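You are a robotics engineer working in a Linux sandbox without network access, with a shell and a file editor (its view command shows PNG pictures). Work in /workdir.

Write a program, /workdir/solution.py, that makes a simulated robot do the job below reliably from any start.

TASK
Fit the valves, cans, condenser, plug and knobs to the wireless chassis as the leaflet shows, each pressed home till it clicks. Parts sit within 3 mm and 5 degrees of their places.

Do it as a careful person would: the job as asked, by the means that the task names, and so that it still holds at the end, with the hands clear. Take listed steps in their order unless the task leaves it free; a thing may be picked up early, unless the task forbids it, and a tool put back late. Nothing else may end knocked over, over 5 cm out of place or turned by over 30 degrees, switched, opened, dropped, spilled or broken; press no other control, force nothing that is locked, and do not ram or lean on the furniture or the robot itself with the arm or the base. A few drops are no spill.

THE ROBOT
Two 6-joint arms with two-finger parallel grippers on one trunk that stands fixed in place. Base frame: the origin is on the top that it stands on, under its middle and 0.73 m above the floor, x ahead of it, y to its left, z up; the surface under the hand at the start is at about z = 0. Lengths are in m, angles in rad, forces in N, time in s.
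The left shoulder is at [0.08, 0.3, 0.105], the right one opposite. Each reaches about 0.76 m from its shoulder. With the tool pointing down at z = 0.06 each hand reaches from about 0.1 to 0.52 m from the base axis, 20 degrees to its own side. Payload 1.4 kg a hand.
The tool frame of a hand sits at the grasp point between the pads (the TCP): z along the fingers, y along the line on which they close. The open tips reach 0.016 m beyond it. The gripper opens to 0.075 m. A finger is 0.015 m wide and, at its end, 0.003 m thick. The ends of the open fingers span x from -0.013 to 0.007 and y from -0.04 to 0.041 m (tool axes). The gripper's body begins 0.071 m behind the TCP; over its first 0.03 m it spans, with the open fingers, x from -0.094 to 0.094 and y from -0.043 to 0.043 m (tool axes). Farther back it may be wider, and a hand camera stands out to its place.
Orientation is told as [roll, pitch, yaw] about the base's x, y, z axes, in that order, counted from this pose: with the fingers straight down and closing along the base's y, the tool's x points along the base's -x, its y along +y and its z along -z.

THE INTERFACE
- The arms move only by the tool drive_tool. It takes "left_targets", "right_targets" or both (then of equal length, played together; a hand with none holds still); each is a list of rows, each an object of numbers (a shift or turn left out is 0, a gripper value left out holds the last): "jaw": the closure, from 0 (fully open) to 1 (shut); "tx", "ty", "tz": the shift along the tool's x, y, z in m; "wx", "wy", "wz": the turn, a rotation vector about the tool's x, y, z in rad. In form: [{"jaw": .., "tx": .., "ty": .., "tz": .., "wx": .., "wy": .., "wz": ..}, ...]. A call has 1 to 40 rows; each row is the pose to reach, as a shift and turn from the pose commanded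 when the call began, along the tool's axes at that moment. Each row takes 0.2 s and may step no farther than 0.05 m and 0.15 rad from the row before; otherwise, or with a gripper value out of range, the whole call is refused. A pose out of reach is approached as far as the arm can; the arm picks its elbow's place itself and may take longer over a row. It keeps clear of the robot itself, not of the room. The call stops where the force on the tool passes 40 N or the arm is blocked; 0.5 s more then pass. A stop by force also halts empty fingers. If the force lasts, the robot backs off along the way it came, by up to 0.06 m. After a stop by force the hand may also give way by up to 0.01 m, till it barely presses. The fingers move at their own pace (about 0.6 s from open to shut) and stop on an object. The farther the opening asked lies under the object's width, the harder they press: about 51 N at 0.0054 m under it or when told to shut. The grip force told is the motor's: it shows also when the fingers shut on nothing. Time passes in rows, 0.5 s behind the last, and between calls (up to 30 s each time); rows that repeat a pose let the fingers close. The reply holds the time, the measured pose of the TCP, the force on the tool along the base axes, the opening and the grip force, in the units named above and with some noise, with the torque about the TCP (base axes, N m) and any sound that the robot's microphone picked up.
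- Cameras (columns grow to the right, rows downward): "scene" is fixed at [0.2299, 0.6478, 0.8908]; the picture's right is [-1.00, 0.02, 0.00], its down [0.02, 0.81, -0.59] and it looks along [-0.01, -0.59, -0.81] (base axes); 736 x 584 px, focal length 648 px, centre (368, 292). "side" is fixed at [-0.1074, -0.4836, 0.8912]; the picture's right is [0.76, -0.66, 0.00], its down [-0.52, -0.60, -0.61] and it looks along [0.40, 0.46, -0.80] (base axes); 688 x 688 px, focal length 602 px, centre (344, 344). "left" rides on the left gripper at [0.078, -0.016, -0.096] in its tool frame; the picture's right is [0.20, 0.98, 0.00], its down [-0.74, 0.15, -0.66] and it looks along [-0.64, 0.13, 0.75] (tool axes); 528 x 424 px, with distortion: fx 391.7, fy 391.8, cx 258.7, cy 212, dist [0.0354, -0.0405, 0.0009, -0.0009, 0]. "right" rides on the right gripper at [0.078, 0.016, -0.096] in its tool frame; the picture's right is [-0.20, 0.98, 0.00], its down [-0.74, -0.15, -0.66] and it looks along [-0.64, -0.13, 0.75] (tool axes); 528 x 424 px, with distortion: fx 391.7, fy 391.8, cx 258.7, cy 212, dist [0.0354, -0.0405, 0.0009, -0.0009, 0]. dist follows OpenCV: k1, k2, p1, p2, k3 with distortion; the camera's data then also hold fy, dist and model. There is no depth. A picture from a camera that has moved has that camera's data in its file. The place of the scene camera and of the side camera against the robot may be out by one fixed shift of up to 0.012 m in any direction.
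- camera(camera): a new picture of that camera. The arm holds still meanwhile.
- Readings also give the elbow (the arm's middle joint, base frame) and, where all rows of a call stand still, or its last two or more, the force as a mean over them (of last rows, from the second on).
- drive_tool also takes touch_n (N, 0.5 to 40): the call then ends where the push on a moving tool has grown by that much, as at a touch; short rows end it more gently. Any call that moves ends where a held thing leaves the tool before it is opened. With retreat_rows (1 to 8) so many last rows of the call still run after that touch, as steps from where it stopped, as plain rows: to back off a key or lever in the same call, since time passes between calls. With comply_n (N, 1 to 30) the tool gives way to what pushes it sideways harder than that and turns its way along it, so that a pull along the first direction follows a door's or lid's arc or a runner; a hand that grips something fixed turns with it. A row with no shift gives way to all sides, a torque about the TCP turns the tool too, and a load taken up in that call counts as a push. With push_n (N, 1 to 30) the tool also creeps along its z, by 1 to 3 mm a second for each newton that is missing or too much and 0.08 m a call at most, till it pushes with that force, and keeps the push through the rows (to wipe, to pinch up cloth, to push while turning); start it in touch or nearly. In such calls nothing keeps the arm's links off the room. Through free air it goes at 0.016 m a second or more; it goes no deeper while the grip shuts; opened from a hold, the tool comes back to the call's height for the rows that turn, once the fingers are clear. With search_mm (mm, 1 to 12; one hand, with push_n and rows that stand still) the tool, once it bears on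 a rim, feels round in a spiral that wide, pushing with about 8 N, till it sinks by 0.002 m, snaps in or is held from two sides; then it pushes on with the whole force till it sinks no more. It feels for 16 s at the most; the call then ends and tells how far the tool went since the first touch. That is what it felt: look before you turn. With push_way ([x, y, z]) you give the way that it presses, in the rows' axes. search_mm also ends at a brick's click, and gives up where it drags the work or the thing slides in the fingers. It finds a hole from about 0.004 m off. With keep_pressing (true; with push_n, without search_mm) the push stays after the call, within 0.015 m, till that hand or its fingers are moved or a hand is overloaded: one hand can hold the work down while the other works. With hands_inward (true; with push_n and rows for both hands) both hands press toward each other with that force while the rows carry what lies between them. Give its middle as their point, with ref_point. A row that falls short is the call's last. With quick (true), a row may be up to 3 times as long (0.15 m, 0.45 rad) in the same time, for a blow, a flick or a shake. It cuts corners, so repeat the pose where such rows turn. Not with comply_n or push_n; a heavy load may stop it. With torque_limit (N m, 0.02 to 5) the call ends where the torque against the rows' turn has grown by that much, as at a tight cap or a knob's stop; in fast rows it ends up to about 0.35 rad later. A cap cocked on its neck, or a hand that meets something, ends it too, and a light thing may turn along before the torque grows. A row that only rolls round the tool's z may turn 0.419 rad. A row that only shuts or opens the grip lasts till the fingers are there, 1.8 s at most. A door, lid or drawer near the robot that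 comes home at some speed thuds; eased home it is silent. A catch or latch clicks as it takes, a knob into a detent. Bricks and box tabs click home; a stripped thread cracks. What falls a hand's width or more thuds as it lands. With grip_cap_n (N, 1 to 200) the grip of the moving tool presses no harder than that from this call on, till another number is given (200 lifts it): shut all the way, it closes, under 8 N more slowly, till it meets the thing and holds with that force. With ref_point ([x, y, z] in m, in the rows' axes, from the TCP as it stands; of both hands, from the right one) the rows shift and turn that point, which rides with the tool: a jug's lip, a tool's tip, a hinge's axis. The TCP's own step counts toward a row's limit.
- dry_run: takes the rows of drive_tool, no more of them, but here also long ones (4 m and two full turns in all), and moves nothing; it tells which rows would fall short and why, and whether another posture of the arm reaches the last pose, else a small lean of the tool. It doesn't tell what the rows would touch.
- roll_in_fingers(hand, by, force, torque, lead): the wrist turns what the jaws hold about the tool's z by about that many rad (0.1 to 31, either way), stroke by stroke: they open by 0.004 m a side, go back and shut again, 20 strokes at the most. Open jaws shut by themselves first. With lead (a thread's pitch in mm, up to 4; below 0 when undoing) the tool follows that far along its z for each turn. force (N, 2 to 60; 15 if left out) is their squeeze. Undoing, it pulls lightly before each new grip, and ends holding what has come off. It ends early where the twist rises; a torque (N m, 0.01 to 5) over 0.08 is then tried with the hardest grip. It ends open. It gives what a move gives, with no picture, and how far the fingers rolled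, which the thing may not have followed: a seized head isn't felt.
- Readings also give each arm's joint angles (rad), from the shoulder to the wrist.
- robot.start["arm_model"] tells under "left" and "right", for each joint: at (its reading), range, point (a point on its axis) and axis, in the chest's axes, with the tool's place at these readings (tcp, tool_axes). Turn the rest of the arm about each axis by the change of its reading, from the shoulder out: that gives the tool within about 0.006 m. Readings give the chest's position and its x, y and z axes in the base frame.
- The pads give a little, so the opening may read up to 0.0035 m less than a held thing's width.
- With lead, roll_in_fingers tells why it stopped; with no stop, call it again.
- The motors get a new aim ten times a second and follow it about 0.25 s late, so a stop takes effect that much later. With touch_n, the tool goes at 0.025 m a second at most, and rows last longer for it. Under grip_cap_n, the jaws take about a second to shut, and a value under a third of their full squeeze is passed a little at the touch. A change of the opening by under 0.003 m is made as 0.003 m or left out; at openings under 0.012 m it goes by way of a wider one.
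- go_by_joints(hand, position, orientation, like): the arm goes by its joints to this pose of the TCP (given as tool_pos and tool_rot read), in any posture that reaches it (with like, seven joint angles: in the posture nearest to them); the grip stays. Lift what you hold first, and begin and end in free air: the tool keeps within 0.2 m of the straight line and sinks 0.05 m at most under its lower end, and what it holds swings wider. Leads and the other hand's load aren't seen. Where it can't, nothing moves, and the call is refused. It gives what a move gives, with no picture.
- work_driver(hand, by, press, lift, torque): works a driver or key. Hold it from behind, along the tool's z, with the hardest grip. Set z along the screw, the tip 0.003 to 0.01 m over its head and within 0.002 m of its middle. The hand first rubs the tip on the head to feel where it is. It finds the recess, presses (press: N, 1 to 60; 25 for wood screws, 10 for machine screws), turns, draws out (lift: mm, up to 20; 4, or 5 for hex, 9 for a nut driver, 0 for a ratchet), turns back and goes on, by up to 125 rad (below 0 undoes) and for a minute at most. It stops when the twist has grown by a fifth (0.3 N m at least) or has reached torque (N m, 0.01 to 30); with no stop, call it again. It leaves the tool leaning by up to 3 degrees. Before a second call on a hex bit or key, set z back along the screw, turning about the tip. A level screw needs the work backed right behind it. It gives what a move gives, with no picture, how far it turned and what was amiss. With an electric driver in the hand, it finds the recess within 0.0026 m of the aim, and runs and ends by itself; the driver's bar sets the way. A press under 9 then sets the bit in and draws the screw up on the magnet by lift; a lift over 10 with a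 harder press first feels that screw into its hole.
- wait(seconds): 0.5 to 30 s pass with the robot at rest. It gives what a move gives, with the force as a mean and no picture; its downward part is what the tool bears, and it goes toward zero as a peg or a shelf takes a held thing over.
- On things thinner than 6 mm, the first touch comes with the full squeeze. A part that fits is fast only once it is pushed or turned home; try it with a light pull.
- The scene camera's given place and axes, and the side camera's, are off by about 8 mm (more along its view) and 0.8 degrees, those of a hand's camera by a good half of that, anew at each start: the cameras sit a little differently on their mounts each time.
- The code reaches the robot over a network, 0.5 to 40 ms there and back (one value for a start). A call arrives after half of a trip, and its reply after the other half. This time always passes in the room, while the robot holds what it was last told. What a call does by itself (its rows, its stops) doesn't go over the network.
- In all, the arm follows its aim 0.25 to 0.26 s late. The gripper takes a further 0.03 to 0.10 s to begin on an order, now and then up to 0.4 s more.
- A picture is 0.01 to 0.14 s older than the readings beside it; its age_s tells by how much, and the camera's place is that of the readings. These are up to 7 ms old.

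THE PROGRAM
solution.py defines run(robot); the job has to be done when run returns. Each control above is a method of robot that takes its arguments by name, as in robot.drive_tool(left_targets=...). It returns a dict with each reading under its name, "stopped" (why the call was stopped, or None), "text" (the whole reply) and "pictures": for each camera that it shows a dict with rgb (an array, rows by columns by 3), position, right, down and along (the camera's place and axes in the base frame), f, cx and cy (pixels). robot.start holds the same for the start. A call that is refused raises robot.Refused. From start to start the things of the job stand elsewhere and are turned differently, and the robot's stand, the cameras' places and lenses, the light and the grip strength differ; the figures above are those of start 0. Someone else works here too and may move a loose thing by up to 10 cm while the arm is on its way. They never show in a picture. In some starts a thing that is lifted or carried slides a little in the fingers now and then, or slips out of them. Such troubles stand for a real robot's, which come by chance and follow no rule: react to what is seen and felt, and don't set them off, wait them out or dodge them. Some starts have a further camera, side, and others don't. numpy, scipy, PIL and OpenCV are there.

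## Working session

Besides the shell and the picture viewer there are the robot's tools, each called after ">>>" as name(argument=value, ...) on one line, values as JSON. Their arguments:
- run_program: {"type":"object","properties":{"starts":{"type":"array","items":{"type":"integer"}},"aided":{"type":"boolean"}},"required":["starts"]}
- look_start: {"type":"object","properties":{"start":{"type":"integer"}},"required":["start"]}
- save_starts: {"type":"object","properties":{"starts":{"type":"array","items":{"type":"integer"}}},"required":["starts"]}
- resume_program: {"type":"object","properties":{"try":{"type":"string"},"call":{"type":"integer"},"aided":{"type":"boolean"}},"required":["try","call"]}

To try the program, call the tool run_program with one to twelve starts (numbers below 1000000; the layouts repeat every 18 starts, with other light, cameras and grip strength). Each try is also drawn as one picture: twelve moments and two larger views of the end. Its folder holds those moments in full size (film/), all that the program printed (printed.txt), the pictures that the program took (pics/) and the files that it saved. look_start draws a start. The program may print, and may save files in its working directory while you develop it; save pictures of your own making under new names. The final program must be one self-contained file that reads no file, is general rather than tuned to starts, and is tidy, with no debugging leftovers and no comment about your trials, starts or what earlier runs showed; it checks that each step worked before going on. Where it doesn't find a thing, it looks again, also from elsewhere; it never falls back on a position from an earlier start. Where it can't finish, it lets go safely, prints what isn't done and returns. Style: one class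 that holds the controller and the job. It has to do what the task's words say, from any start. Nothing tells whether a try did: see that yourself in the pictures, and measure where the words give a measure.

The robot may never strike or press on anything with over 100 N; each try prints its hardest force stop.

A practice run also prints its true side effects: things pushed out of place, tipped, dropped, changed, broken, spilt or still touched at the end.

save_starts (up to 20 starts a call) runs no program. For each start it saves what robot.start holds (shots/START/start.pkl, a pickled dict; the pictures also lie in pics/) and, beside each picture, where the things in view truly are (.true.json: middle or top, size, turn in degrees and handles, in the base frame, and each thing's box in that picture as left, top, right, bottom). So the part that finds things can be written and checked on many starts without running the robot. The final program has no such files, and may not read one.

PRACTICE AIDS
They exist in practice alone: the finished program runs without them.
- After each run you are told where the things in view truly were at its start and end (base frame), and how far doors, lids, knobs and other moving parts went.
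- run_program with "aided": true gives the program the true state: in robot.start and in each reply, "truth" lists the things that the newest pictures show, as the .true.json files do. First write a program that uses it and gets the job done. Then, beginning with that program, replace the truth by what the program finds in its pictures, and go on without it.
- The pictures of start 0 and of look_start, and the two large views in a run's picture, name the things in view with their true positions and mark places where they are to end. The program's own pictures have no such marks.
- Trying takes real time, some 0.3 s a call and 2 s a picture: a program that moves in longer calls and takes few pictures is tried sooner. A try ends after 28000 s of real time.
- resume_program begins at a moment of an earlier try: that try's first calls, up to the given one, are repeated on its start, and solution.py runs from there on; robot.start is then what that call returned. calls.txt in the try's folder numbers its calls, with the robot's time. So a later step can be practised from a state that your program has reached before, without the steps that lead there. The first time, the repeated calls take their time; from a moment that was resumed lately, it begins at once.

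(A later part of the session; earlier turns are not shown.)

>>> run_program(starts=[56,58,59,61,62,64,65,66,67,68,69,71], aided=true)

```text
start 56: the program ran to its end; ended at 1568 s after 937 calls; force stops 0; side effects: none; picture: runs/033_start56/film.png
truly, at the start (base frame, m): wireless chassis middle [0.33, 0.005, 0.04], turned -90.0 degrees; red valve middle [0.288, 0.332, 0.025], turned -77.0 degrees; gold valve middle [0.433, 0.232, 0.053], turned -84.0 degrees; grey valve middle [0.424, 0.315, 0.044], turned -84.0 degrees; slim glass valve middle [0.374, 0.19, 0.024], turned 60.0 degrees; fat glass valve middle [0.353, 0.337, 0.03], turned 175.0 degrees; screening can middle [0.388, -0.164, 0.019], turned 91.0 degrees; screening can middle [0.415, -0.275, 0.036], turned -90.0 degrees; blue condenser middle [0.404, -0.327, 0.025], turned 146.0 degrees; brown knob middle [0.22, -0.238, 0.016], turned 47.0 degrees; cream knob middle [0.355, -0.249, 0.02], turned -173.0 degrees; brown knob middle [0.32, -0.306, 0.02], turned -123.0 degrees; black voltage plug middle [0.275, -0.352, 0.017], turned -37.0 degrees; valve board middle [0.354, 0.265, 0.01], turned -84.0 degrees; knob board middle [0.34, -0.275, 0.011], turned -90.0 degrees; checked cloth middle [0.329, 0.477, 0.022], its own corners [[0.297, 0.388, 0.001], [0.413, 0.452, 0.001], [0.427, 0.48, 0.001], [0.192, 0.529, 0.001]], 28% lying open
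truly, at the end (base frame, m): wireless chassis middle [0.33, 0.005, 0.04], turned -90.0 degrees; red valve middle [0.33, 0.125, 0.081], turned 134.0 degrees; gold valve middle [0.33, 0.065, 0.085], turned 13.0 degrees; grey valve middle [0.33, 0.005, 0.076], turned 3.0 degrees; slim glass valve middle [0.331, -0.054, 0.086], turned 158.0 degrees; fat glass valve middle [0.33, -0.115, 0.082], turned -172.0 degrees; screening can middle [0.393, 0.12, 0.066], turned -134.0 degrees; screening can middle [0.393, 0.05, 0.066], turned -91.0 degrees; blue condenser middle [0.393, -0.02, 0.07], turned -19.0 degrees; brown knob middle [0.266, 0.115, 0.056], turned -135.0 degrees; cream knob middle [0.266, 0.04, 0.056], turned -83.0 degrees; brown knob middle [0.266, -0.035, 0.056], turned 12.0 degrees; black voltage plug middle [0.266, -0.11, 0.056], turned -90.0 degrees; yellow shirt middle [0.317, -0.479, 0.024], its own corners (two of the hem, then the upper outer ends) [[0.221, -0.466, 0.005], [0.403, -0.391, 0.003], [0.36, -0.454, 0.008], [0.323, -0.534, 0.003]], the middle of its top edge [0.293, -0.413, 0.001], 20% lying open; checked cloth middle [0.329, 0.477, 0.022], its own corners [[0.297, 0.388, 0.001], [0.413, 0.452, 0.001], [0.427, 0.48, 0.001], [0.192, 0.529, 0.001]], 28% lying open; knob board middle [0.34, -0.275, 0.011], turned -90.0 degrees
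All parts are fitted.

start 58: the program did not end by itself; ended at 237 s after 109 calls; force stops 0; side effects: none; picture: runs/033_start58/film.png
truly, at the start (base frame, m): wireless chassis middle [0.296, 0.018, 0.04], turned 13.0 degrees; red valve middle [0.414, 0.385, 0.016], turned 111.0 degrees; gold valve middle [0.431, 0.241, 0.053], turned -88.0 degrees; grey valve middle [0.333, 0.348, 0.025], turned -73.0 degrees; slim glass valve middle [0.198, 0.319, 0.014], turned 175.0 degrees; fat glass valve middle [0.382, 0.213, 0.03], turned 41.0 degrees; screening can middle [0.324, -0.202, 0.029], turned -109.0 degrees; screening can middle [0.463, -0.331, 0.025], turned 37.0 degrees; blue condenser middle [0.475, -0.271, 0.02], turned -32.0 degrees; brown knob middle [0.447, -0.204, 0.02], turned 139.0 degrees; cream knob middle [0.34, -0.255, 0.02], turned -90.0 degrees; brown knob middle [0.294, -0.333, 0.02], turned -27.0 degrees; black voltage plug middle [0.24, -0.217, 0.017], turned 61.0 degrees; valve board middle [0.355, 0.28, 0.01], turned -88.0 degrees; knob board middle [0.34, -0.275, 0.011], turned -90.0 degrees; checked cloth middle [0.329, 0.477, 0.022], its own corners [[0.297, 0.388, 0.001], [0.412, 0.454, 0.001], [0.427, 0.48, 0.001], [0.192, 0.529, 0.001]], 28% lying open
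truly, at the end (base frame, m): wireless chassis middle [0.296, 0.018, 0.04], turned 13.0 degrees; red valve middle [0.414, 0.385, 0.016], turned 111.0 degrees; gold valve middle [0.431, 0.241, 0.053], turned -88.0 degrees; grey valve middle [0.333, 0.348, 0.025], turned -73.0 degrees; slim glass valve middle [0.198, 0.319, 0.014], turned 175.0 degrees; fat glass valve middle [0.382, 0.213, 0.03], turned 41.0 degrees; screening can middle [0.324, -0.202, 0.029], turned -109.0 degrees; screening can middle [0.463, -0.331, 0.025], turned 37.0 degrees; blue condenser middle [0.475, -0.271, 0.02], turned -32.0 degrees; brown knob middle [0.447, -0.204, 0.02], turned 139.0 degrees; cream knob middle [0.34, -0.255, 0.02], turned -90.0 degrees; brown knob middle [0.294, -0.333, 0.02], turned -27.0 degrees; black voltage plug middle [0.24, -0.217, 0.017], turned 61.0 degrees; knob board middle [0.34, -0.275, 0.011], turned -90.0 degrees; yellow shirt middle [0.317, -0.479, 0.024], its own corners (two of the hem, then the upper outer ends) [[0.221, -0.466, 0.005], [0.403, -0.391, 0.003], [0.36, -0.454, 0.008], [0.323, -0.534, 0.003]], the middle of its top edge [0.293, -0.413, 0.001], 20% lying open; checked cloth middle [0.329, 0.477, 0.022], its own corners [[0.297, 0.388, 0.001], [0.412, 0.454, 0.001], [0.427, 0.48, 0.001], [0.192, 0.529, 0.001]], 28% lying open

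start 59: the program ran to its end; ended at 1778 s after 953 calls; force stops 0; side effects: none; picture: runs/033_start59/film.png
truly, at the start (base frame, m): wireless chassis middle [0.308, -0.033, 0.04], turned -169.0 degrees; red valve middle [0.304, 0.392, 0.016], turned 93.0 degrees; gold valve middle [0.387, 0.388, 0.016], turned -101.0 degrees; grey valve middle [0.436, 0.268, 0.044], turned -103.0 degrees; slim glass valve middle [0.237, 0.207, 0.024], turned -19.0 degrees; fat glass valve middle [0.309, 0.183, 0.03], turned -11.0 degrees; screening can middle [0.415, -0.213, 0.036], turned -90.0 degrees; screening can middle [0.471, -0.234, 0.019], turned 94.0 degrees; blue condenser middle [0.431, -0.334, 0.025], turned 38.0 degrees; brown knob middle [0.275, -0.183, 0.02], turned 93.0 degrees; cream knob middle [0.34, -0.255, 0.02], turned -90.0 degrees; brown knob middle [0.263, -0.272, 0.02], turned -143.0 degrees; black voltage plug middle [0.242, -0.358, 0.017], turned 179.0 degrees; valve board middle [0.354, 0.244, 0.01], turned -103.0 degrees; knob board middle [0.34, -0.275, 0.011], turned -90.0 degrees; checked cloth middle [0.329, 0.478, 0.022], its own corners [[0.297, 0.388, 0.001], [0.413, 0.452, 0.001], [0.427, 0.48, 0.001], [0.192, 0.529, 0.001]], 28% lying open
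truly, at the end (base frame, m): wireless chassis middle [0.308, -0.033, 0.04], turned -169.0 degrees; red valve middle [0.426, -0.011, 0.081], turned -112.0 degrees; gold valve middle [0.367, -0.022, 0.085], turned -49.0 degrees; grey valve middle [0.308, -0.033, 0.076], turned -120.0 degrees; slim glass valve middle [0.25, -0.044, 0.086], turned 93.0 degrees; fat glass valve middle [0.19, -0.055, 0.082], turned 107.0 degrees; screening can middle [0.433, -0.074, 0.066], turned -76.0 degrees; screening can middle [0.364, -0.087, 0.066], turned -18.0 degrees; blue condenser middle [0.295, -0.1, 0.07], turned -53.0 degrees; brown knob middle [0.404, 0.05, 0.056], turned 43.0 degrees; cream knob middle [0.331, 0.036, 0.056], turned -4.0 degrees; brown knob middle [0.257, 0.022, 0.056], turned -128.0 degrees; black voltage plug middle [0.183, 0.008, 0.056], turned -169.0 degrees; yellow shirt middle [0.317, -0.479, 0.024], its own corners (two of the hem, then the upper outer ends) [[0.221, -0.466, 0.005], [0.403, -0.391, 0.003], [0.36, -0.454, 0.008], [0.323, -0.534, 0.003]], the middle of its top edge [0.293, -0.413, 0.001], 20% lying open; checked cloth middle [0.329, 0.478, 0.021], its own corners [[0.297, 0.388, 0.001], [0.413, 0.452, 0.001], [0.427, 0.48, 0.001], [0.192, 0.529, 0.002]], 28% lying open; knob board middle [0.34, -0.275, 0.011], turned -90.0 degrees
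All parts are fitted.

start 61: the program did not end by itself; ended at 571 s after 274 calls; force stops 0; side effects: ra condenser is still touched; picture: runs/033_start61/film.png
truly, at the start (base frame, m): wireless chassis middle [0.308, -0.009, 0.04], turned -165.0 degrees; red valve middle [0.352, 0.317, 0.025], turned -99.0 degrees; gold valve middle [0.41, 0.236, 0.053], turned -90.0 degrees; grey valve middle [0.41, 0.32, 0.044], turned -90.0 degrees; slim glass valve middle [0.303, 0.217, 0.024], turned -3.0 degrees; fat glass valve middle [0.229, 0.252, 0.03], turned -26.0 degrees; screening can middle [0.419, -0.182, 0.028], turned 135.0 degrees; screening can middle [0.418, -0.329, 0.029], turned 179.0 degrees; blue condenser middle [0.477, -0.34, 0.02], turned -49.0 degrees; brown knob middle [0.219, -0.261, 0.015], turned 85.0 degrees; cream knob middle [0.303, -0.19, 0.02], turned 159.0 degrees; brown knob middle [0.265, -0.305, 0.02], turned -90.0 degrees; black voltage plug middle [0.374, -0.337, 0.017], turned -172.0 degrees; valve board middle [0.335, 0.278, 0.01], turned -90.0 degrees; knob board middle [0.34, -0.275, 0.011], turned -90.0 degrees; checked cloth middle [0.329, 0.477, 0.022], its own corners [[0.297, 0.388, 0.001], [0.413, 0.452, 0.001], [0.427, 0.48, 0.001], [0.192, 0.529, 0.001]], 28% lying open
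truly, at the end (base frame, m): wireless chassis middle [0.308, -0.009, 0.04], turned -165.0 degrees; red valve middle [0.352, 0.317, 0.025], turned -99.0 degrees; gold valve middle [0.41, 0.236, 0.053], turned -90.0 degrees; grey valve middle [0.41, 0.32, 0.044], turned -90.0 degrees; slim glass valve middle [0.303, 0.217, 0.024], turned -3.0 degrees; fat glass valve middle [0.229, 0.252, 0.03], turned -26.0 degrees; screening can middle [0.435, -0.04, 0.066], turned 92.0 degrees; screening can middle [0.368, -0.058, 0.066], turned -90.0 degrees; blue condenser middle [0.477, -0.34, 0.068], turned -48.0 degrees; brown knob middle [0.219, -0.261, 0.015], turned 85.0 degrees; cream knob middle [0.303, -0.19, 0.02], turned 159.0 degrees; brown knob middle [0.265, -0.305, 0.02], turned -90.0 degrees; black voltage plug middle [0.374, -0.337, 0.017], turned -172.0 degrees; knob board middle [0.34, -0.275, 0.011], turned -90.0 degrees; yellow shirt middle [0.317, -0.479, 0.024], its own corners (two of the hem, then the upper outer ends) [[0.221, -0.466, 0.005], [0.403, -0.391, 0.003], [0.36, -0.454, 0.008], [0.323, -0.534, 0.003]], the middle of its top edge [0.293, -0.413, 0.001], 20% lying open; checked cloth middle [0.329, 0.477, 0.022], its own corners [[0.297, 0.388, 0.001], [0.413, 0.452, 0.001], [0.427, 0.48, 0.001], [0.192, 0.529, 0.001]], 28% lying open

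start 62: the program ran to its end; ended at 1767 s after 1009 calls; force stops 1, the hardest at 40 N; side effects: none; picture: runs/033_start62/film.png
truly, at the start (base frame, m): wireless chassis middle [0.33, 0.055, 0.04], turned -90.0 degrees; red valve middle [0.559, 0.386, 0.016], turned 9.0 degrees; gold valve middle [0.343, 0.259, 0.027], turned 160.0 degrees; grey valve middle [0.37, 0.384, 0.025], turned 101.0 degrees; slim glass valve middle [0.419, 0.32, 0.025], turned -63.0 degrees; fat glass valve middle [0.34, 0.332, 0.05], turned -98.0 degrees; screening can middle [0.415, -0.147, 0.029], turned 23.0 degrees; screening can middle [0.391, -0.23, 0.029], turned 38.0 degrees; blue condenser middle [0.503, -0.301, 0.015], turned -37.0 degrees; brown knob middle [0.235, -0.203, 0.02], turned 16.0 degrees; cream knob middle [0.325, -0.18, 0.02], turned -79.0 degrees; brown knob middle [0.25, -0.276, 0.02], turned 163.0 degrees; black voltage plug middle [0.34, -0.285, 0.026], turned -90.0 degrees; valve board middle [0.34, 0.332, 0.01], turned -98.0 degrees; knob board middle [0.34, -0.225, 0.011], turned -90.0 degrees; yellow shirt middle [0.317, -0.429, 0.024], its own corners (two of the hem, then the upper outer ends) [[0.221, -0.416, 0.005], [0.403, -0.341, 0.003], [0.36, -0.404, 0.008], [0.323, -0.484, 0.003]], the middle of its top edge [0.293, -0.363, 0.001], 20% lying open
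truly, at the end (base frame, m): wireless chassis middle [0.33, 0.055, 0.04], turned -90.0 degrees; red valve middle [0.33, 0.175, 0.081], turned 165.0 degrees; gold valve middle [0.33, 0.115, 0.085], turned -166.0 degrees; grey valve middle [0.33, 0.055, 0.076], turned 169.0 degrees; slim glass valve middle [0.33, -0.005, 0.086], turned 46.0 degrees; fat glass valve middle [0.33, -0.066, 0.082], turned -67.0 degrees; screening can middle [0.393, 0.17, 0.066], turned -159.0 degrees; screening can middle [0.393, 0.1, 0.066], turned -139.0 degrees; blue condenser middle [0.393, 0.03, 0.07], turned 93.0 degrees; brown knob middle [0.266, 0.165, 0.056], turned 92.0 degrees; cream knob middle [0.266, 0.09, 0.056], turned 71.0 degrees; brown knob middle [0.266, 0.015, 0.056], turned -137.0 degrees; black voltage plug middle [0.266, -0.06, 0.056], turned -90.0 degrees; yellow shirt middle [0.317, -0.429, 0.024], its own corners (two of the hem, then the upper outer ends) [[0.221, -0.416, 0.005], [0.403, -0.341, 0.003], [0.36, -0.404, 0.008], [0.323, -0.484, 0.003]], the middle of its top edge [0.293, -0.363, 0.001], 20% lying open; checked cloth middle [0.329, 0.527, 0.022], its own corners [[0.297, 0.438, 0.001], [0.413, 0.501, 0.001], [0.427, 0.53, 0.001], [0.192, 0.579, 0.002]], 28% lying open; valve board middle [0.34, 0.332, 0.01], turned -98.0 degrees
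All parts are fitted.

start 64: the program ran to its end; ended at 2381 s after 1246 calls; force stops 1, the hardest at 40 N; side effects: none; picture: runs/033_start64/film.png
truly, at the start (base frame, m): wireless chassis middle [0.274, 0.106, 0.04], turned -93.0 degrees; red valve middle [0.273, 0.275, 0.016], turned -90.0 degrees; gold valve middle [0.32, 0.468, 0.021], turned 69.0 degrees; grey valve middle [0.415, 0.412, 0.044], turned -90.0 degrees; slim glass valve middle [0.218, 0.385, 0.021], turned 98.0 degrees; fat glass valve middle [0.357, 0.339, 0.03], turned 103.0 degrees; screening can middle [0.321, -0.098, 0.029], turned 126.0 degrees; screening can middle [0.444, -0.181, 0.029], turned 141.0 degrees; blue condenser middle [0.378, -0.236, 0.025], turned 174.0 degrees; brown knob middle [0.24, -0.093, 0.02], turned 162.0 degrees; cream knob middle [0.391, -0.106, 0.02], turned 139.0 degrees; brown knob middle [0.285, -0.222, 0.02], turned 139.0 degrees; black voltage plug middle [0.297, -0.265, 0.017], turned -5.0 degrees; valve board middle [0.34, 0.37, 0.01], turned -90.0 degrees; yellow shirt middle [0.317, -0.379, 0.024], its own corners (two of the hem, then the upper outer ends) [[0.221, -0.366, 0.005], [0.403, -0.291, 0.003], [0.36, -0.354, 0.008], [0.323, -0.434, 0.003]], the middle of its top edge [0.293, -0.313, 0.001], 20% lying open; knob board middle [0.34, -0.175, 0.011], turned -90.0 degrees
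truly, at the end (base frame, m): wireless chassis middle [0.274, 0.106, 0.04], turned -93.0 degrees; red valve middle [0.281, 0.226, 0.081], turned -139.0 degrees; gold valve middle [0.278, 0.167, 0.085], turned 156.0 degrees; grey valve middle [0.274, 0.106, 0.076], turned -110.0 degrees; slim glass valve middle [0.271, 0.047, 0.086], turned -77.0 degrees; fat glass valve middle [0.267, -0.014, 0.082], turned -174.0 degrees; screening can middle [0.34, 0.147, 0.066], turned 37.0 degrees; screening can middle [0.344, 0.217, 0.066], turned -169.0 degrees; blue condenser middle [0.335, 0.077, 0.07], turned -3.0 degrees; brown knob middle [0.217, 0.22, 0.056], turned -126.0 degrees; cream knob middle [0.212, 0.145, 0.056], turned 90.0 degrees; brown knob middle [0.208, 0.07, 0.056], turned -165.0 degrees; black voltage plug middle [0.203, -0.005, 0.056], turned 87.0 degrees; yellow shirt middle [0.317, -0.379, 0.024], its own corners (two of the hem, then the upper outer ends) [[0.221, -0.366, 0.005], [0.403, -0.291, 0.003], [0.36, -0.354, 0.008], [0.323, -0.434, 0.003]], the middle of its top edge [0.293, -0.313, 0.001], 20% lying open; valve board middle [0.34, 0.37, 0.01], turned -90.0 degrees; checked cloth middle [0.33, 0.577, 0.022], its own corners [[0.299, 0.488, 0.001], [0.413, 0.552, 0.001], [0.427, 0.579, 0.001], [0.192, 0.629, 0.001]], 28% lying open
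Trouble: a pose was out of reach.
Trouble: a pose was out of reach.
Trouble: a pose was out of reach.
All parts are fitted.

start 65: the program ran to its end; ended at 1785 s after 1060 calls; force stops 2, the hardest at 41 N; side effects: none; picture: runs/033_start65/film.png
truly, at the start (base frame, m): wireless chassis middle [0.252, 0.024, 0.04], turned -173.0 degrees; red valve middle [0.377, 0.384, 0.015], turned 87.0 degrees; gold valve middle [0.28, 0.38, 0.016], turned 116.0 degrees; grey valve middle [0.312, 0.197, 0.025], turned 25.0 degrees; slim glass valve middle [0.181, 0.199, 0.025], turned 90.0 degrees; fat glass valve middle [0.213, 0.263, 0.03], turned -73.0 degrees; screening can middle [0.386, -0.208, 0.029], turned 34.0 degrees; screening can middle [0.508, -0.337, 0.019], turned 151.0 degrees; blue condenser middle [0.342, -0.33, 0.025], turned 148.0 degrees; brown knob middle [0.188, -0.224, 0.02], turned 167.0 degrees; cream knob middle [0.29, -0.255, 0.02], turned -90.0 degrees; brown knob middle [0.26, -0.317, 0.02], turned -68.0 degrees; black voltage plug middle [0.311, -0.203, 0.017], turned 15.0 degrees; valve board middle [0.29, 0.27, 0.01], turned -90.0 degrees; knob board middle [0.29, -0.275, 0.011], turned -90.0 degrees; checked cloth middle [0.279, 0.477, 0.022], its own corners [[0.247, 0.388, 0.001], [0.363, 0.452, 0.001], [0.377, 0.48, 0.001], [0.142, 0.529, 0.001]], 28% lying open
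truly, at the end (base frame, m): wireless chassis middle [0.252, 0.024, 0.04], turned -173.0 degrees; red valve middle [0.371, 0.039, 0.081], turned -157.0 degrees; gold valve middle [0.312, 0.032, 0.085], turned -86.0 degrees; grey valve middle [0.252, 0.024, 0.076], turned 177.0 degrees; slim glass valve middle [0.192, 0.016, 0.086], turned 160.0 degrees; fat glass valve middle [0.132, 0.009, 0.082], turned -82.0 degrees; screening can middle [0.374, -0.024, 0.066], turned -96.0 degrees; screening can middle [0.305, -0.033, 0.066], turned -119.0 degrees; blue condenser middle [0.235, -0.042, 0.07], turned -164.0 degrees; brown knob middle [0.353, 0.101, 0.056], turned 113.0 degrees; cream knob middle [0.279, 0.092, 0.056], turned -127.0 degrees; brown knob middle [0.204, 0.082, 0.056], turned -31.0 degrees; black voltage plug middle [0.13, 0.073, 0.056], turned 7.0 degrees; yellow shirt middle [0.267, -0.479, 0.024], its own corners (two of the hem, then the upper outer ends) [[0.171, -0.466, 0.005], [0.353, -0.391, 0.003], [0.31, -0.454, 0.008], [0.273, -0.534, 0.003]], the middle of its top edge [0.243, -0.413, 0.001], 20% lying open; checked cloth middle [0.279, 0.477, 0.022], its own corners [[0.247, 0.388, 0.001], [0.363, 0.452, 0.001], [0.377, 0.48, 0.001], [0.142, 0.529, 0.001]], 28% lying open; knob board middle [0.29, -0.275, 0.011], turned -90.0 degrees
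All parts are fitted.

start 66: the program ran to its end; ended at 1759 s after 927 calls; force stops 2, the hardest at 40 N; side effects: none; picture: runs/033_start66/film.png
truly, at the start (base frame, m): wireless chassis middle [0.271, -0.046, 0.04], turned -158.0 degrees; red valve middle [0.457, 0.343, 0.016], turned 48.0 degrees; gold valve middle [0.415, 0.178, 0.053], turned -90.0 degrees; grey valve middle [0.176, 0.148, 0.015], turned 16.0 degrees; slim glass valve middle [0.338, 0.306, 0.023], turned 45.0 degrees; fat glass valve middle [0.355, 0.157, 0.03], turned -34.0 degrees; screening can middle [0.415, -0.263, 0.036], turned -90.0 degrees; screening can middle [0.415, -0.325, 0.036], turned -90.0 degrees; blue condenser middle [0.512, -0.239, 0.015], turned -115.0 degrees; brown knob middle [0.237, -0.388, 0.02], turned 88.0 degrees; cream knob middle [0.34, -0.305, 0.02], turned -90.0 degrees; brown knob middle [0.288, -0.328, 0.02], turned 118.0 degrees; black voltage plug middle [0.364, -0.22, 0.013], turned -89.0 degrees; knob board middle [0.34, -0.325, 0.011], turned -90.0 degrees; valve board middle [0.34, 0.22, 0.01], turned -90.0 degrees; checked cloth middle [0.329, 0.427, 0.022], its own corners [[0.297, 0.338, 0.001], [0.413, 0.402, 0.001], [0.427, 0.43, 0.001], [0.192, 0.479, 0.001]], 28% lying open
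truly, at the end (base frame, m): wireless chassis middle [0.271, -0.046, 0.04], turned -158.0 degrees; red valve middle [0.382, 0.0, 0.081], turned -151.0 degrees; gold valve middle [0.327, -0.023, 0.085], turned -23.0 degrees; grey valve middle [0.271, -0.046, 0.076], turned 121.0 degrees; slim glass valve middle [0.216, -0.069, 0.086], turned 124.0 degrees; fat glass valve middle [0.16, -0.091, 0.082], turned 40.0 degrees; screening can middle [0.337, -0.087, 0.066], turned -8.0 degrees; screening can middle [0.401, -0.061, 0.066], turned 96.0 degrees; blue condenser middle [0.272, -0.114, 0.07], turned 11.0 degrees; brown knob middle [0.21, -0.002, 0.056], turned 139.0 degrees; cream knob middle [0.279, 0.026, 0.056], turned -128.0 degrees; brown knob middle [0.348, 0.055, 0.056], turned 153.0 degrees; black voltage plug middle [0.141, -0.03, 0.056], turned -158.0 degrees; checked cloth middle [0.329, 0.427, 0.022], its own corners [[0.297, 0.338, 0.001], [0.413, 0.402, 0.001], [0.427, 0.43, 0.001], [0.192, 0.479, 0.001]], 28% lying open; yellow shirt middle [0.317, -0.529, 0.024], its own corners (two of the hem, then the upper outer ends) [[0.221, -0.516, 0.005], [0.403, -0.441, 0.003], [0.36, -0.504, 0.008], [0.323, -0.584, 0.003]], the middle of its top edge [0.293, -0.463, 0.001], 20% lying open; knob board middle [0.34, -0.325, 0.011], turned -90.0 degrees
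All parts are fitted.

start 67: the program ran to its end; ended at 1723 s after 1012 calls; force stops 0; side effects: none; picture: runs/033_start67/film.png
truly, at the start (base frame, m): wireless chassis middle [0.282, 0.056, 0.04], turned -141.0 degrees; red valve middle [0.355, 0.358, 0.026], turned -143.0 degrees; gold valve middle [0.415, 0.278, 0.053], turned -90.0 degrees; grey valve middle [0.469, 0.341, 0.02], turned -49.0 degrees; slim glass valve middle [0.239, 0.261, 0.024], turned 24.0 degrees; fat glass valve middle [0.364, 0.261, 0.03], turned -9.0 degrees; screening can middle [0.415, -0.163, 0.036], turned -90.0 degrees; screening can middle [0.401, -0.237, 0.029], turned -111.0 degrees; blue condenser middle [0.473, -0.215, 0.02], turned 67.0 degrees; brown knob middle [0.22, -0.225, 0.015], turned -130.0 degrees; cream knob middle [0.34, -0.205, 0.02], turned -90.0 degrees; brown knob middle [0.282, -0.229, 0.02], turned -104.0 degrees; black voltage plug middle [0.363, -0.163, 0.017], turned 180.0 degrees; valve board middle [0.34, 0.32, 0.01], turned -90.0 degrees; knob board middle [0.34, -0.225, 0.011], turned -90.0 degrees; yellow shirt middle [0.317, -0.429, 0.024], its own corners (two of the hem, then the upper outer ends) [[0.221, -0.416, 0.005], [0.403, -0.341, 0.003], [0.36, -0.404, 0.008], [0.323, -0.484, 0.003]], the middle of its top edge [0.293, -0.363, 0.001], 20% lying open
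truly, at the end (base frame, m): wireless chassis middle [0.282, 0.056, 0.04], turned -141.0 degrees; red valve middle [0.376, 0.131, 0.081], turned -53.0 degrees; gold valve middle [0.329, 0.094, 0.085], turned -24.0 degrees; grey valve middle [0.283, 0.056, 0.076], turned -21.0 degrees; slim glass valve middle [0.236, 0.019, 0.086], turned 136.0 degrees; fat glass valve middle [0.188, -0.019, 0.082], turned -89.0 degrees; screening can middle [0.357, 0.035, 0.066], turned 26.0 degrees; screening can middle [0.411, 0.079, 0.066], turned 168.0 degrees; blue condenser middle [0.302, -0.009, 0.07], turned 168.0 degrees; brown knob middle [0.328, 0.175, 0.056], turned -102.0 degrees; cream knob middle [0.269, 0.128, 0.056], turned -28.0 degrees; brown knob middle [0.211, 0.081, 0.056], turned 24.0 degrees; black voltage plug middle [0.152, 0.034, 0.056], turned -141.0 degrees; yellow shirt middle [0.317, -0.429, 0.024], its own corners (two of the hem, then the upper outer ends) [[0.221, -0.416, 0.005], [0.403, -0.341, 0.003], [0.36, -0.404, 0.008], [0.323, -0.484, 0.003]], the middle of its top edge [0.293, -0.363, 0.001], 20% lying open; checked cloth middle [0.329, 0.527, 0.022], its own corners [[0.297, 0.438, 0.001], [0.413, 0.502, 0.001], [0.427, 0.53, 0.001], [0.192, 0.579, 0.001]], 28% lying open; valve board middle [0.34, 0.32, 0.01], turned -90.0 degrees
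All parts are fitted.

start 68: the program did not end by itself; ended at 224 s after 103 calls; force stops 0; side effects: none; picture: runs/033_start68/film.png
truly, at the start (base frame, m): wireless chassis middle [0.32, 0.044, 0.04], turned 175.0 degrees; red valve middle [0.256, 0.295, 0.049], turned -81.0 degrees; gold valve middle [0.31, 0.323, 0.027], turned -135.0 degrees; grey valve middle [0.368, 0.213, 0.025], turned -42.0 degrees; slim glass valve middle [0.431, 0.347, 0.025], turned 107.0 degrees; fat glass valve middle [0.336, 0.266, 0.05], turned -81.0 degrees; screening can middle [0.415, -0.213, 0.036], turned -90.0 degrees; screening can middle [0.469, -0.297, 0.024], turned 35.0 degrees; blue condenser middle [0.415, -0.337, 0.04], turned -90.0 degrees; brown knob middle [0.225, -0.175, 0.016], turned -63.0 degrees; cream knob middle [0.348, -0.187, 0.02], turned -108.0 degrees; brown knob middle [0.247, -0.284, 0.02], turned -87.0 degrees; black voltage plug middle [0.313, -0.356, 0.017], turned -150.0 degrees; valve board middle [0.336, 0.266, 0.01], turned -81.0 degrees; knob board middle [0.34, -0.275, 0.011], turned -90.0 degrees; checked cloth middle [0.329, 0.477, 0.022], its own corners [[0.297, 0.388, 0.001], [0.413, 0.452, 0.001], [0.427, 0.48, 0.001], [0.192, 0.529, 0.001]], 28% lying open
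truly, at the end (base frame, m): wireless chassis middle [0.32, 0.044, 0.04], turned 175.0 degrees; red valve middle [0.256, 0.295, 0.049], turned -81.0 degrees; gold valve middle [0.31, 0.323, 0.027], turned -135.0 degrees; grey valve middle [0.368, 0.213, 0.025], turned -42.0 degrees; slim glass valve middle [0.431, 0.347, 0.025], turned 107.0 degrees; fat glass valve middle [0.336, 0.266, 0.05], turned -81.0 degrees; screening can middle [0.415, -0.213, 0.036], turned -90.0 degrees; screening can middle [0.469, -0.297, 0.024], turned 35.0 degrees; blue condenser middle [0.415, -0.337, 0.04], turned -90.0 degrees; brown knob middle [0.225, -0.175, 0.016], turned -63.0 degrees; cream knob middle [0.348, -0.187, 0.02], turned -108.0 degrees; brown knob middle [0.247, -0.284, 0.02], turned -87.0 degrees; black voltage plug middle [0.313, -0.356, 0.017], turned -150.0 degrees; checked cloth middle [0.329, 0.477, 0.022], its own corners [[0.297, 0.388, 0.001], [0.413, 0.452, 0.001], [0.427, 0.48, 0.001], [0.192, 0.529, 0.001]], 28% lying open; valve board middle [0.336, 0.266, 0.01], turned -81.0 degrees; knob board middle [0.34, -0.275, 0.011], turned -90.0 degrees

start 69: the program did not end by itself; ended at 210 s after 100 calls; force stops 0; side effects: none; picture: runs/033_start69/film.png
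truly, at the start (base frame, m): wireless chassis middle [0.33, -0.045, 0.04], turned -90.0 degrees; red valve middle [0.321, 0.298, 0.026], turned -172.0 degrees; gold valve middle [0.357, 0.155, 0.027], turned -112.0 degrees; grey valve middle [0.415, 0.262, 0.044], turned -90.0 degrees; slim glass valve middle [0.187, 0.179, 0.015], turned -172.0 degrees; fat glass valve middle [0.487, 0.154, 0.02], turned 0.0 degrees; screening can middle [0.415, -0.263, 0.036], turned -90.0 degrees; screening can middle [0.437, -0.324, 0.029], turned -52.0 degrees; blue condenser middle [0.512, -0.361, 0.015], turned -136.0 degrees; brown knob middle [0.292, -0.408, 0.02], turned -11.0 degrees; cream knob middle [0.349, -0.241, 0.02], turned -16.0 degrees; brown knob middle [0.265, -0.355, 0.02], turned -90.0 degrees; black voltage plug middle [0.238, -0.263, 0.017], turned -57.0 degrees; knob board middle [0.34, -0.325, 0.011], turned -90.0 degrees; valve board middle [0.34, 0.22, 0.01], turned -90.0 degrees; checked cloth middle [0.329, 0.427, 0.022], its own corners [[0.297, 0.338, 0.001], [0.413, 0.402, 0.001], [0.427, 0.43, 0.001], [0.192, 0.479, 0.001]], 28% lying open
truly, at the end (base frame, m): wireless chassis middle [0.33, -0.045, 0.04], turned -90.0 degrees; red valve middle [0.321, 0.298, 0.026], turned -172.0 degrees; gold valve middle [0.357, 0.155, 0.027], turned -112.0 degrees; grey valve middle [0.415, 0.262, 0.044], turned -90.0 degrees; slim glass valve middle [0.187, 0.179, 0.015], turned -172.0 degrees; fat glass valve middle [0.487, 0.154, 0.02], turned 0.0 degrees; screening can middle [0.415, -0.263, 0.036], turned -90.0 degrees; screening can middle [0.437, -0.324, 0.029], turned -52.0 degrees; blue condenser middle [0.512, -0.361, 0.015], turned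 -136.0 degrees; brown knob middle [0.292, -0.408, 0.02], turned -11.0 degrees; cream knob middle [0.349, -0.241, 0.02], turned -16.0 degrees; brown knob middle [0.265, -0.355, 0.02], turned -90.0 degrees; black voltage plug middle [0.238, -0.263, 0.017], turned -57.0 degrees; knob board middle [0.34, -0.325, 0.011], turned -90.0 degrees; yellow shirt middle [0.317, -0.529, 0.024], its own corners (two of the hem, then the upper outer ends) [[0.221, -0.516, 0.005], [0.403, -0.441, 0.003], [0.36, -0.504, 0.008], [0.323, -0.584, 0.003]], the middle of its top edge [0.293, -0.463, 0.001], 20% lying open; checked cloth middle [0.329, 0.427, 0.022], its own corners [[0.297, 0.338, 0.001], [0.413, 0.402, 0.001], [0.427, 0.43, 0.001], [0.192, 0.479, 0.001]], 28% lying open

start 71: the program ran to its end; ended at 1821 s after 955 calls; force stops 2, the hardest at 40 N; side effects: none; picture: runs/033_start71/film.png
truly, at the start (base frame, m): wireless chassis middle [0.298, 0.029, 0.04], turned 1.0 degrees; red valve middle [0.361, 0.262, 0.026], turned -1.0 degrees; gold valve middle [0.415, 0.278, 0.053], turned -90.0 degrees; grey valve middle [0.328, 0.417, 0.019], turned 64.0 degrees; slim glass valve middle [0.313, 0.287, 0.025], turned 5.0 degrees; fat glass valve middle [0.249, 0.461, 0.02], turned -109.0 degrees; screening can middle [0.314, -0.137, 0.029], turned 170.0 degrees; screening can middle [0.501, -0.236, 0.019], turned 5.0 degrees; blue condenser middle [0.415, -0.287, 0.04], turned -90.0 degrees; brown knob middle [0.28, -0.301, 0.02], turned 47.0 degrees; cream knob middle [0.422, -0.136, 0.02], turned -15.0 degrees; brown knob middle [0.265, -0.255, 0.02], turned -90.0 degrees; black voltage plug middle [0.34, -0.285, 0.026], turned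 -90.0 degrees; valve board middle [0.34, 0.32, 0.01], turned -90.0 degrees; knob board middle [0.34, -0.225, 0.011], turned -90.0 degrees; yellow shirt middle [0.317, -0.429, 0.024], its own corners (two of the hem, then the upper outer ends) [[0.221, -0.416, 0.005], [0.403, -0.341, 0.003], [0.36, -0.404, 0.008], [0.323, -0.484, 0.003]], the middle of its top edge [0.293, -0.363, 0.001], 20% lying open
truly, at the end (base frame, m): wireless chassis middle [0.298, 0.029, 0.04], turned 1.0 degrees; red valve middle [0.178, 0.027, 0.081], turned 142.0 degrees; grey valve middle [0.298, 0.029, 0.076], turned 18.0 degrees; slim glass valve middle [0.358, 0.031, 0.086], turned 111.0 degrees; fat glass valve middle [0.419, 0.032, 0.082], turned -176.0 degrees; screening can middle [0.182, 0.09, 0.066], turned 169.0 degrees; screening can middle [0.252, 0.091, 0.066], turned 114.0 degrees; blue condenser middle [0.322, 0.092, 0.07], turned 0.0 degrees; brown knob middle [0.189, -0.037, 0.056], turned -43.0 degrees; cream knob middle [0.264, -0.036, 0.056], turned -135.0 degrees; brown knob middle [0.339, -0.034, 0.056], turned 134.0 degrees; black voltage plug middle [0.414, -0.033, 0.056], turned 1.0 degrees; yellow shirt middle [0.317, -0.429, 0.024], its own corners (two of the hem, then the upper outer ends) [[0.221, -0.416, 0.005], [0.403, -0.341, 0.003], [0.36, -0.404, 0.008], [0.323, -0.484, 0.003]], the middle of its top edge [0.293, -0.363, 0.001], 20% lying open; checked cloth middle [0.33, 0.527, 0.022], its own corners [[0.298, 0.438, 0.001], [0.413, 0.502, 0.001], [0.427, 0.53, 0.001], [0.192, 0.579, 0.001]], 28% lying open; valve board middle [0.34, 0.32, 0.01], turned -90.0 degrees; knob board middle [0.34, -0.225, 0.011], turned -90.0 degrees
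All parts are fitted.
```

```bash
cd /workdir; for s in 58 61 68 69; do echo "== $s"; ls runs/033_start$s | tr '\n' ' '; echo; tail -c 400 runs/033_start$s/printed.txt; tail -3 runs/033_start$s/out.txt | cut -c1-200; tail -2 runs/033_start$s/calls.txt | cut -c1-200; done; free -m; cat /sys/fs/cgroup/memory.max /sys/fs/cgroup/memory.peak /sys/fs/cgroup/memory.events 2>/dev/null; dmesg 2>/dev/null | tail -5; df -h /workdir | tail -1; nproc
```

```text
== 58
calls.txt film film.png log.pkl out.txt pics printed.txt solution.py 
 219.4   523 c65  WORK_ON can
 219.4   523 c65   INSPECT can
 236.6   538 c69    accept can rating 0.90 [ 0.4617 -0.3423  0.0251] tilt 107 votes 9.2 moved 0.6
108 236.6 s drive_tool
109 236.9 s camera
== 61
calls.txt film film.png log.pkl out.txt pics printed.txt solution.py 
 567.8  1033 c202     jaws right 0.0 -> 28.8 57.9
 570.3  1037 c204    BACK_OUT right
 570.3  1038 c204    see v75 condenser rating 0.94 n 388 moved [0.1 0.4 -0.5 mm | -0.5 0.0 -0.4 deg] tilt 79.3 ('T', [-5, -7, 1], 79)
273 570.3 s drive_tool
274 570.6 s camera
== 68
calls.txt film film.png log.pkl out.txt pics printed.txt solution.py 
   4.9     3 c5   LEARN_ARM left
 109.8    85 c34   LEARN_ARM right
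 223.6   194 c66   FIND_PARTS
102 223.6 s drive_tool
103 223.6 s camera
== 69
calls.txt film film.png log.pkl out.txt pics printed.txt solution.py 
   5.0     3 c5   LEARN_ARM left
 109.5    85 c35   LEARN_ARM right
 209.6   175 c63   FIND_PARTS
99 209.6 s drive_tool
100 209.6 s camera
               total        used        free      shared  buff/cache   available
Mem:            3984         293        3765          13          99        3690
Swap:              0           0           0
/dev/vda        252G  7.6G   74G  10% /
2
```

```bash
cd /workdir; for s in 58 61 68 69; do mkdir -p tmp/killed; done; python3 off/sum.py 033 2>&1 | cut -c1-190
```

```text
== 033_start56 1567.9  2222 c740  END [] 
  966.8 slim r c0.0 s19 rest 7.6/8 F24 tilt 1.5/3 off 2.2
  F 21 24 21 24 24 24 24 24 24 21 24 21 | lowerings 000111111111
== 033_start58 NO END
  F  | lowerings 
== 033_start59 1777.9  2651 c754  END [] 
  F 18 24 24 24 24 24 24 24 24 18 18 21 | lowerings 000111111111
== 033_start61 NO END
  F 15 21 | lowerings 00
== 033_start62 1767.0  2384 c787  END [] 
  * 275.6 LOSE can None
  * 275.6 SEEK can
  * 686.0 SET_ASIDE red valve
  * 725.3 LOSE red valve None
  * 725.3 SEEK red valve
  F 21 21 24 24 21 21 24 ? 21 21 24 24 | lowerings 000111111111
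== 033_start64 2381.5  2946 c972  END [] 
  *   !! 688.8 ["right hand out of reach, approached as far as the arm can: row 1 (row 1: the arm can't take that pose from this postu
  * 690.3 ('a pose was out of reach') drive:1044 < set_jaws:1206 < set_jaws:2181 < let_go:1786 < let_go:2165 < pass_on:1817 < work_on:2047
  *   !! 857.8 ['right hand out of reach, approached as far as the arm can: row 3 (row 3: the arm would meet the other arm; short by 0
  * 859.3 ('a pose was out of reach') drive:1044 < slide:1203 < take:1767 < pick:1805 < work_on:2039
  *   !! 923.2 ['right hand out of reach, approached as far as the arm can: row 4 (row 4: the arm would meet the other arm; short by 0
  * 924.7 ('a pose was out of reach') drive:1044 < slide:1203 < take:1767 < pick:1805 < work_on:2039
  * 1046.8 SET_ASIDE red valve
  * 1449.4 SEEK slim glass valve
  * 2052.0 LOSE brown knob None
  * 2052.0 SEEK brown knob
  F 21 21 24 24 24 24 ? 24 24 21 21 24 | lowerings 000111112111
== 033_start65 1785.0  2451 c850  END [] 
  1276.9 fat r c0.2 s11 rest 6.4/6,7.0/7,7.2/7 F? tilt 0.6/1 off 0.9
  *   !! 1349.8 ['stops so far: 2, the hardest at 41 N', 'stopped in row 3 (right hand): the force on the tool passed its limit at 41 
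  F 21 24 24 ? 24 24 24 ? 24 24 21 21 | lowerings 000111131111
== 033_start66 1759.5  2501 c730  END [] 
  F 18 21 18 24 ? 24 24 ? 21 24 21 21 | lowerings 000111111111
== 033_start67 1723.0  2395 c802  END [] 
  1456.0 brown knob l c1.0 s31 rest 12.6/13,12.6/13,1.1/1 F18 tilt 0.3/0 off 0.8
  * 271.6 LOSE can None
  * 271.6 SEEK can
  F 15 24 21 24 21 21 21 24 24 18 18 21 | lowerings 000111111311
== 033_start68 NO END
  F  | lowerings 
== 033_start69 NO END
  F  | lowerings 
== 033_start71 1821.4  2592 c750  END [] 
  * 242.3 LOSE can None
  * 242.3 SEEK can
  F 24 24 21 21 24 24 24 ? ? 18 21 24 | lowerings 000111111111
```

```bash
cd /workdir; awk '$1+0>590 && $1+0<1110 || /!!/' runs/033_start64/out.txt | grep -vE "settle|nudge|chassis off|see v|BACK_OUT" | cut -c1-260 | head -70; echo; awk '$1+0>640 && $1+0<830' runs/033_start62/out.txt | grep -E "plan|accept red|LOSE|SET_ASIDE|see v" | cut -c1-170
```

```text
 596.3   975 c193    SET_UPRIGHT left can
 596.3   976 c193     part against seat [-0.1 -0.2 1.4 mm | -0.1 -0.1 -0.7 deg] ('TRUE', [-0.5, -0.0, 1.0], 0, 0.041, 131)
 596.3   976 c193     STANCE can held [-0.1 -0.1 1.3 mm | -0.1 -0.1 0.0 deg] tilt 0.2 ('TRUE', [-0.5, -0.0, 1.0], 0, 0.041, 131)
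 596.3   976 c193    FORCE_TILL_HEARD left
 602.9   987 c198    STANCE can held [-0.1 -0.4 0.2 mm | -0.0 -0.1 0.0 deg] tilt 0.1 ('TRUE', [-0.5, -0.0, 0.0], 0, 0.04, 131)
 604.7   988 c199    jaws left 55.8 -> 56.1 0.1
 604.7   989 c199    FINAL can ('TRUE', [-0.5, -0.0, 0.0], 0, 0.04, 131)
 607.5   990 c200  WORK_ON condenser
 607.5   990 c200   INSPECT condenser
 627.7  1004 c206    accept condenser rating 0.92 [ 0.3848 -0.2383  0.0257] tilt 91 votes 0.0 moved 3.4
 627.7  1013 c206   plan condenser right pass cost 2.1 (-100, 20) w 30.0 (10, 52)
 627.7  1013 c206   PICK condenser
 627.7  1013 c206    TAKE right condenser
 638.1  1019 c207     jaws right 38.0 -> 38.0 0.0
 656.4  1057 c215     jaws right 0.0 -> 29.0 56.6
 662.1  1078 c219   plan condenser right pass cost 1.9 (-100, 19) w 30.5 (10, 52)
 662.1  1078 c219   PASS_ON condenser
 669.9  1087 c220    TAKE left condenser
 671.5  1088 c221     jaws left 48.0 -> 48.2 0.1
 687.4  1106 c229     jaws left 0.0 -> 28.7 57.2
  !! 688.8 ["right hand out of reach, approached as far as the arm can: row 1 (row 1: the arm can't take that pose from this posture; short by 0.0 m and 0.052 rad)"]
 690.3  1109 c233  TROUBLE Trouble('a pose was out of reach') drive:1044 < set_jaws:1206 < set_jaws:2181 < let_go:1786 < let_go:2165 < pass_on:1817 < work_on:2047
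 690.3  1109 c233  RECOVER
 695.9  1114 c237  WORK_ON condenser
 695.9  1114 c237   plan condenser left put cost 0.0 (10, 51) w 30.2 None
 695.9  1114 c237   PUT_IN condenser condenser
 706.2  1125 c240    part against seat [1.3 -0.6 76.0 mm | -0.6 -0.1 -0.5 deg] ('TRUE', [-1.3, -0.2, 76.0], 0, 0.116, 91)
 712.5  1132 c244    part against seat [-0.2 -0.2 18.0 mm | -0.3 0.2 -0.5 deg] ('TRUE', [-0.4, 0.9, 18.0], 0, 0.058, 91)
 712.5  1132 c244    LOWER left
 725.4  1145 c255    SET_UPRIGHT left condenser
 725.4  1146 c255     part against seat [0.2 0.3 1.4 mm | -0.1 -0.1 -0.3 deg] ('TRUE', [-0.3, -0.1, 1.0], 0, 0.041, 91)
 725.4  1146 c255     STANCE condenser held [0.1 0.2 1.3 mm | -0.2 -0.1 -0.0 deg] tilt 0.2 ('TRUE', [-0.3, -0.1, 1.0], 0, 0.041, 91)
 725.4  1146 c255    FORCE_TILL_HEARD left
 733.0  1156 c261    STANCE condenser held [-0.0 0.1 0.1 mm | -0.1 0.0 -0.0 deg] tilt 0.1 ('TRUE', [-0.3, -0.1, 0.0], 0, 0.04, 91)
 734.7  1157 c262    jaws left 48.2 -> 47.9 0.1
 734.7  1157 c262    FINAL condenser ('TRUE', [-0.3, -0.1, 0.0], 0, 0.04, 91)
 737.1  1158 c263  WORK_ON red valve
 737.1  1158 c263   INSPECT red valve
 754.3  1170 c267    accept red valve rating 0.92 [0.287  0.2746 0.0161] tilt 89 votes 0.0 moved 1.2
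 754.3  1175 c267   plan red valve left ASIDE cost 22.6 (90, 7) w 25.8 None
 754.3  1175 c267   CLEAR_WAY red valve
 754.3  1180 c267    SHOVE_CLEAR red valve
 765.3  1185 c268     jaws left 1.0 -> 0.0 42.4
 799.7  1208 c280  WORK_ON red valve
 799.7  1208 c280   INSPECT red valve
 824.0  1225 c286    accept red valve rating 0.93 [0.2067 0.2766 0.016 ] tilt 90 votes 0.0 moved 1.5
 824.0  1236 c286   plan red valve right pass cost 7.7 (-70, 6) w 25.8 (20, 47)
 824.0  1236 c286   CLEAR_WAY red valve
 824.0  1244 c286   PICK red valve
 841.9  1253 c288    TAKE right red valve
 843.5  1254 c289     jaws right 33.8 -> 33.7 0.0
  !! 857.8 ['right hand out of reach, approached as far as the arm can: row 3 (row 3: the arm would meet the other arm; short by 0.008 m and 0.0 rad)']
 859.3  1264 c296  TROUBLE Trouble('a pose was out of reach') drive:1044 < slide:1203 < take:1767 < pick:1805 < work_on:2039
 859.3  1264 c296  RECOVER
 863.2  1266 c299   jaws left 10.0 -> 9.9 0.0
 867.9  1269 c301  WORK_ON red valve
 867.9  1269 c301   INSPECT red valve
 884.4  1279 c306    accept red valve rating 0.92 [0.2063 0.2771 0.0161] tilt 89 votes 0.0 moved 0.6
 884.4  1284 c306   plan red valve right pass cost 9.7 (-70, 6) w 25.8 (20, 47)
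 884.4  1284 c306   CLEAR_WAY red valve
 884.4  1294 c306   PICK red valve
 903.6  1303 c308    TAKE right red valve
 905.0  1304 c309     jaws right 31.8 -> 30.7 0.1
  !! 923.2 ['right hand out of reach, approached as far as the arm can: row 4 (row 4: the arm would meet the other arm; short by 0.011 m and 0.0 rad)']
 924.7  1316 c319  TROUBLE Trouble('a pose was out of reach') drive:1044 < slide:1203 < take:1767 < pick:1805 < work_on:2039
 924.7  1316 c319  RECOVER
 933.1  1323 c324  WORK_ON red valve
 933.1  1323 c324   INSPECT red valve
 950.6  1337 c329    accept red valve rating 0.93 [0.2069 0.2769 0.0161] tilt 89 votes 0.0 moved 0.6
 950.6  1342 c329   plan red valve left ASIDE cost 19.4 (90, 2) w 25.8 None

 652.3  1025 c236    accept red valve rating 0.94 [0.5517 0.3904 0.016 ] tilt 90 votes 0.0 moved 1.5
 652.3  1036 c236   plan red valve left ASIDE cost 6.5 (-50, 12) w 25.8 None
 671.1  1047 c240     see v96 red valve rating 0.96 n 140 moved [-2.7 0.3 0.1 mm | 0.3 0.3 -0.0 deg] tilt 90.4 ('T', [-7, 5, 3], 90)
 674.9  1050 c243     see v97 red valve rating 0.95 n 162 moved [1.7 0.4 1.7 mm | -0.5 -0.2 -0.0 deg] tilt 90.1 ('T', [-8, 6, 1], 90)
 686.0  1060 c251    see v98 red valve rating 0.91 n 230 moved [-1.1 0.2 1.3 mm | 0.6 0.8 0.8 deg] tilt 89.0 ('T', [-9, 5, 1], 89)
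 686.0  1062 c251   plan red valve left ASIDE cost 6.2 (-49, 14) w 26.7 None
 686.0  1062 c251   SET_ASIDE red valve
 696.1  1073 c253    see v99 red valve rating 0.92 n 224 moved [-0.4 -0.1 0.6 mm | -0.3 0.3 -0.6 deg] tilt 89.6 ('T', [-6, 0, -1], 89)
 725.3  1095 c266    LOSE red valve None
 759.9  1118 c275     accept red valve rating 0.94 [0.1244 0.0658 0.0161] tilt 90 votes 0.0 
 780.0  1131 c280    accept red valve rating 0.95 [0.1235 0.0665 0.016 ] tilt 90 votes 0.0 moved 1.2
 780.0  1138 c280   plan red valve right pass cost 2.0 (90, 7) w 25.8 (10, 57)
 801.3  1149 c285     see v112 red valve rating 0.99 n 150 moved [1.4 0.6 -2.0 mm | 0.0 0.6 0.0 deg] tilt 90.6 ('T', [-9, 0, 0], 90)
 802.9  1150 c286     see v113 red valve rating 0.98 n 161 moved [-0.4 0.1 -0.1 mm | -0.0 0.0 0.0 deg] tilt 90.7 ('T', [-9, 0, 0], 90)
 812.6  1159 c292    see v114 red valve rating 0.92 n 106 moved [0.1 0.7 0.0 mm | -0.2 -1.0 0.3 deg] tilt 89.6 ('T', [-9, 1, 0], 90)
 812.6  1162 c292   plan red valve right pass cost 1.9 (89, 7) w 26.7 (10, 57)
 820.1  1169 c293    see v115 red valve rating 0.95 n 106 moved [0.4 0.3 -0.8 mm | -0.1 0.5 0.3 deg] tilt 52.8 ('T', [-6, 1, 0], 53)
 826.6  1176 c296     see v116 red valve rating 0.92 n 131 moved [-0.2 -0.4 -0.5 mm | 0.0 -0.1 0.0 deg] tilt 52.7 ('T', [-6, 2, -1], 53)
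```

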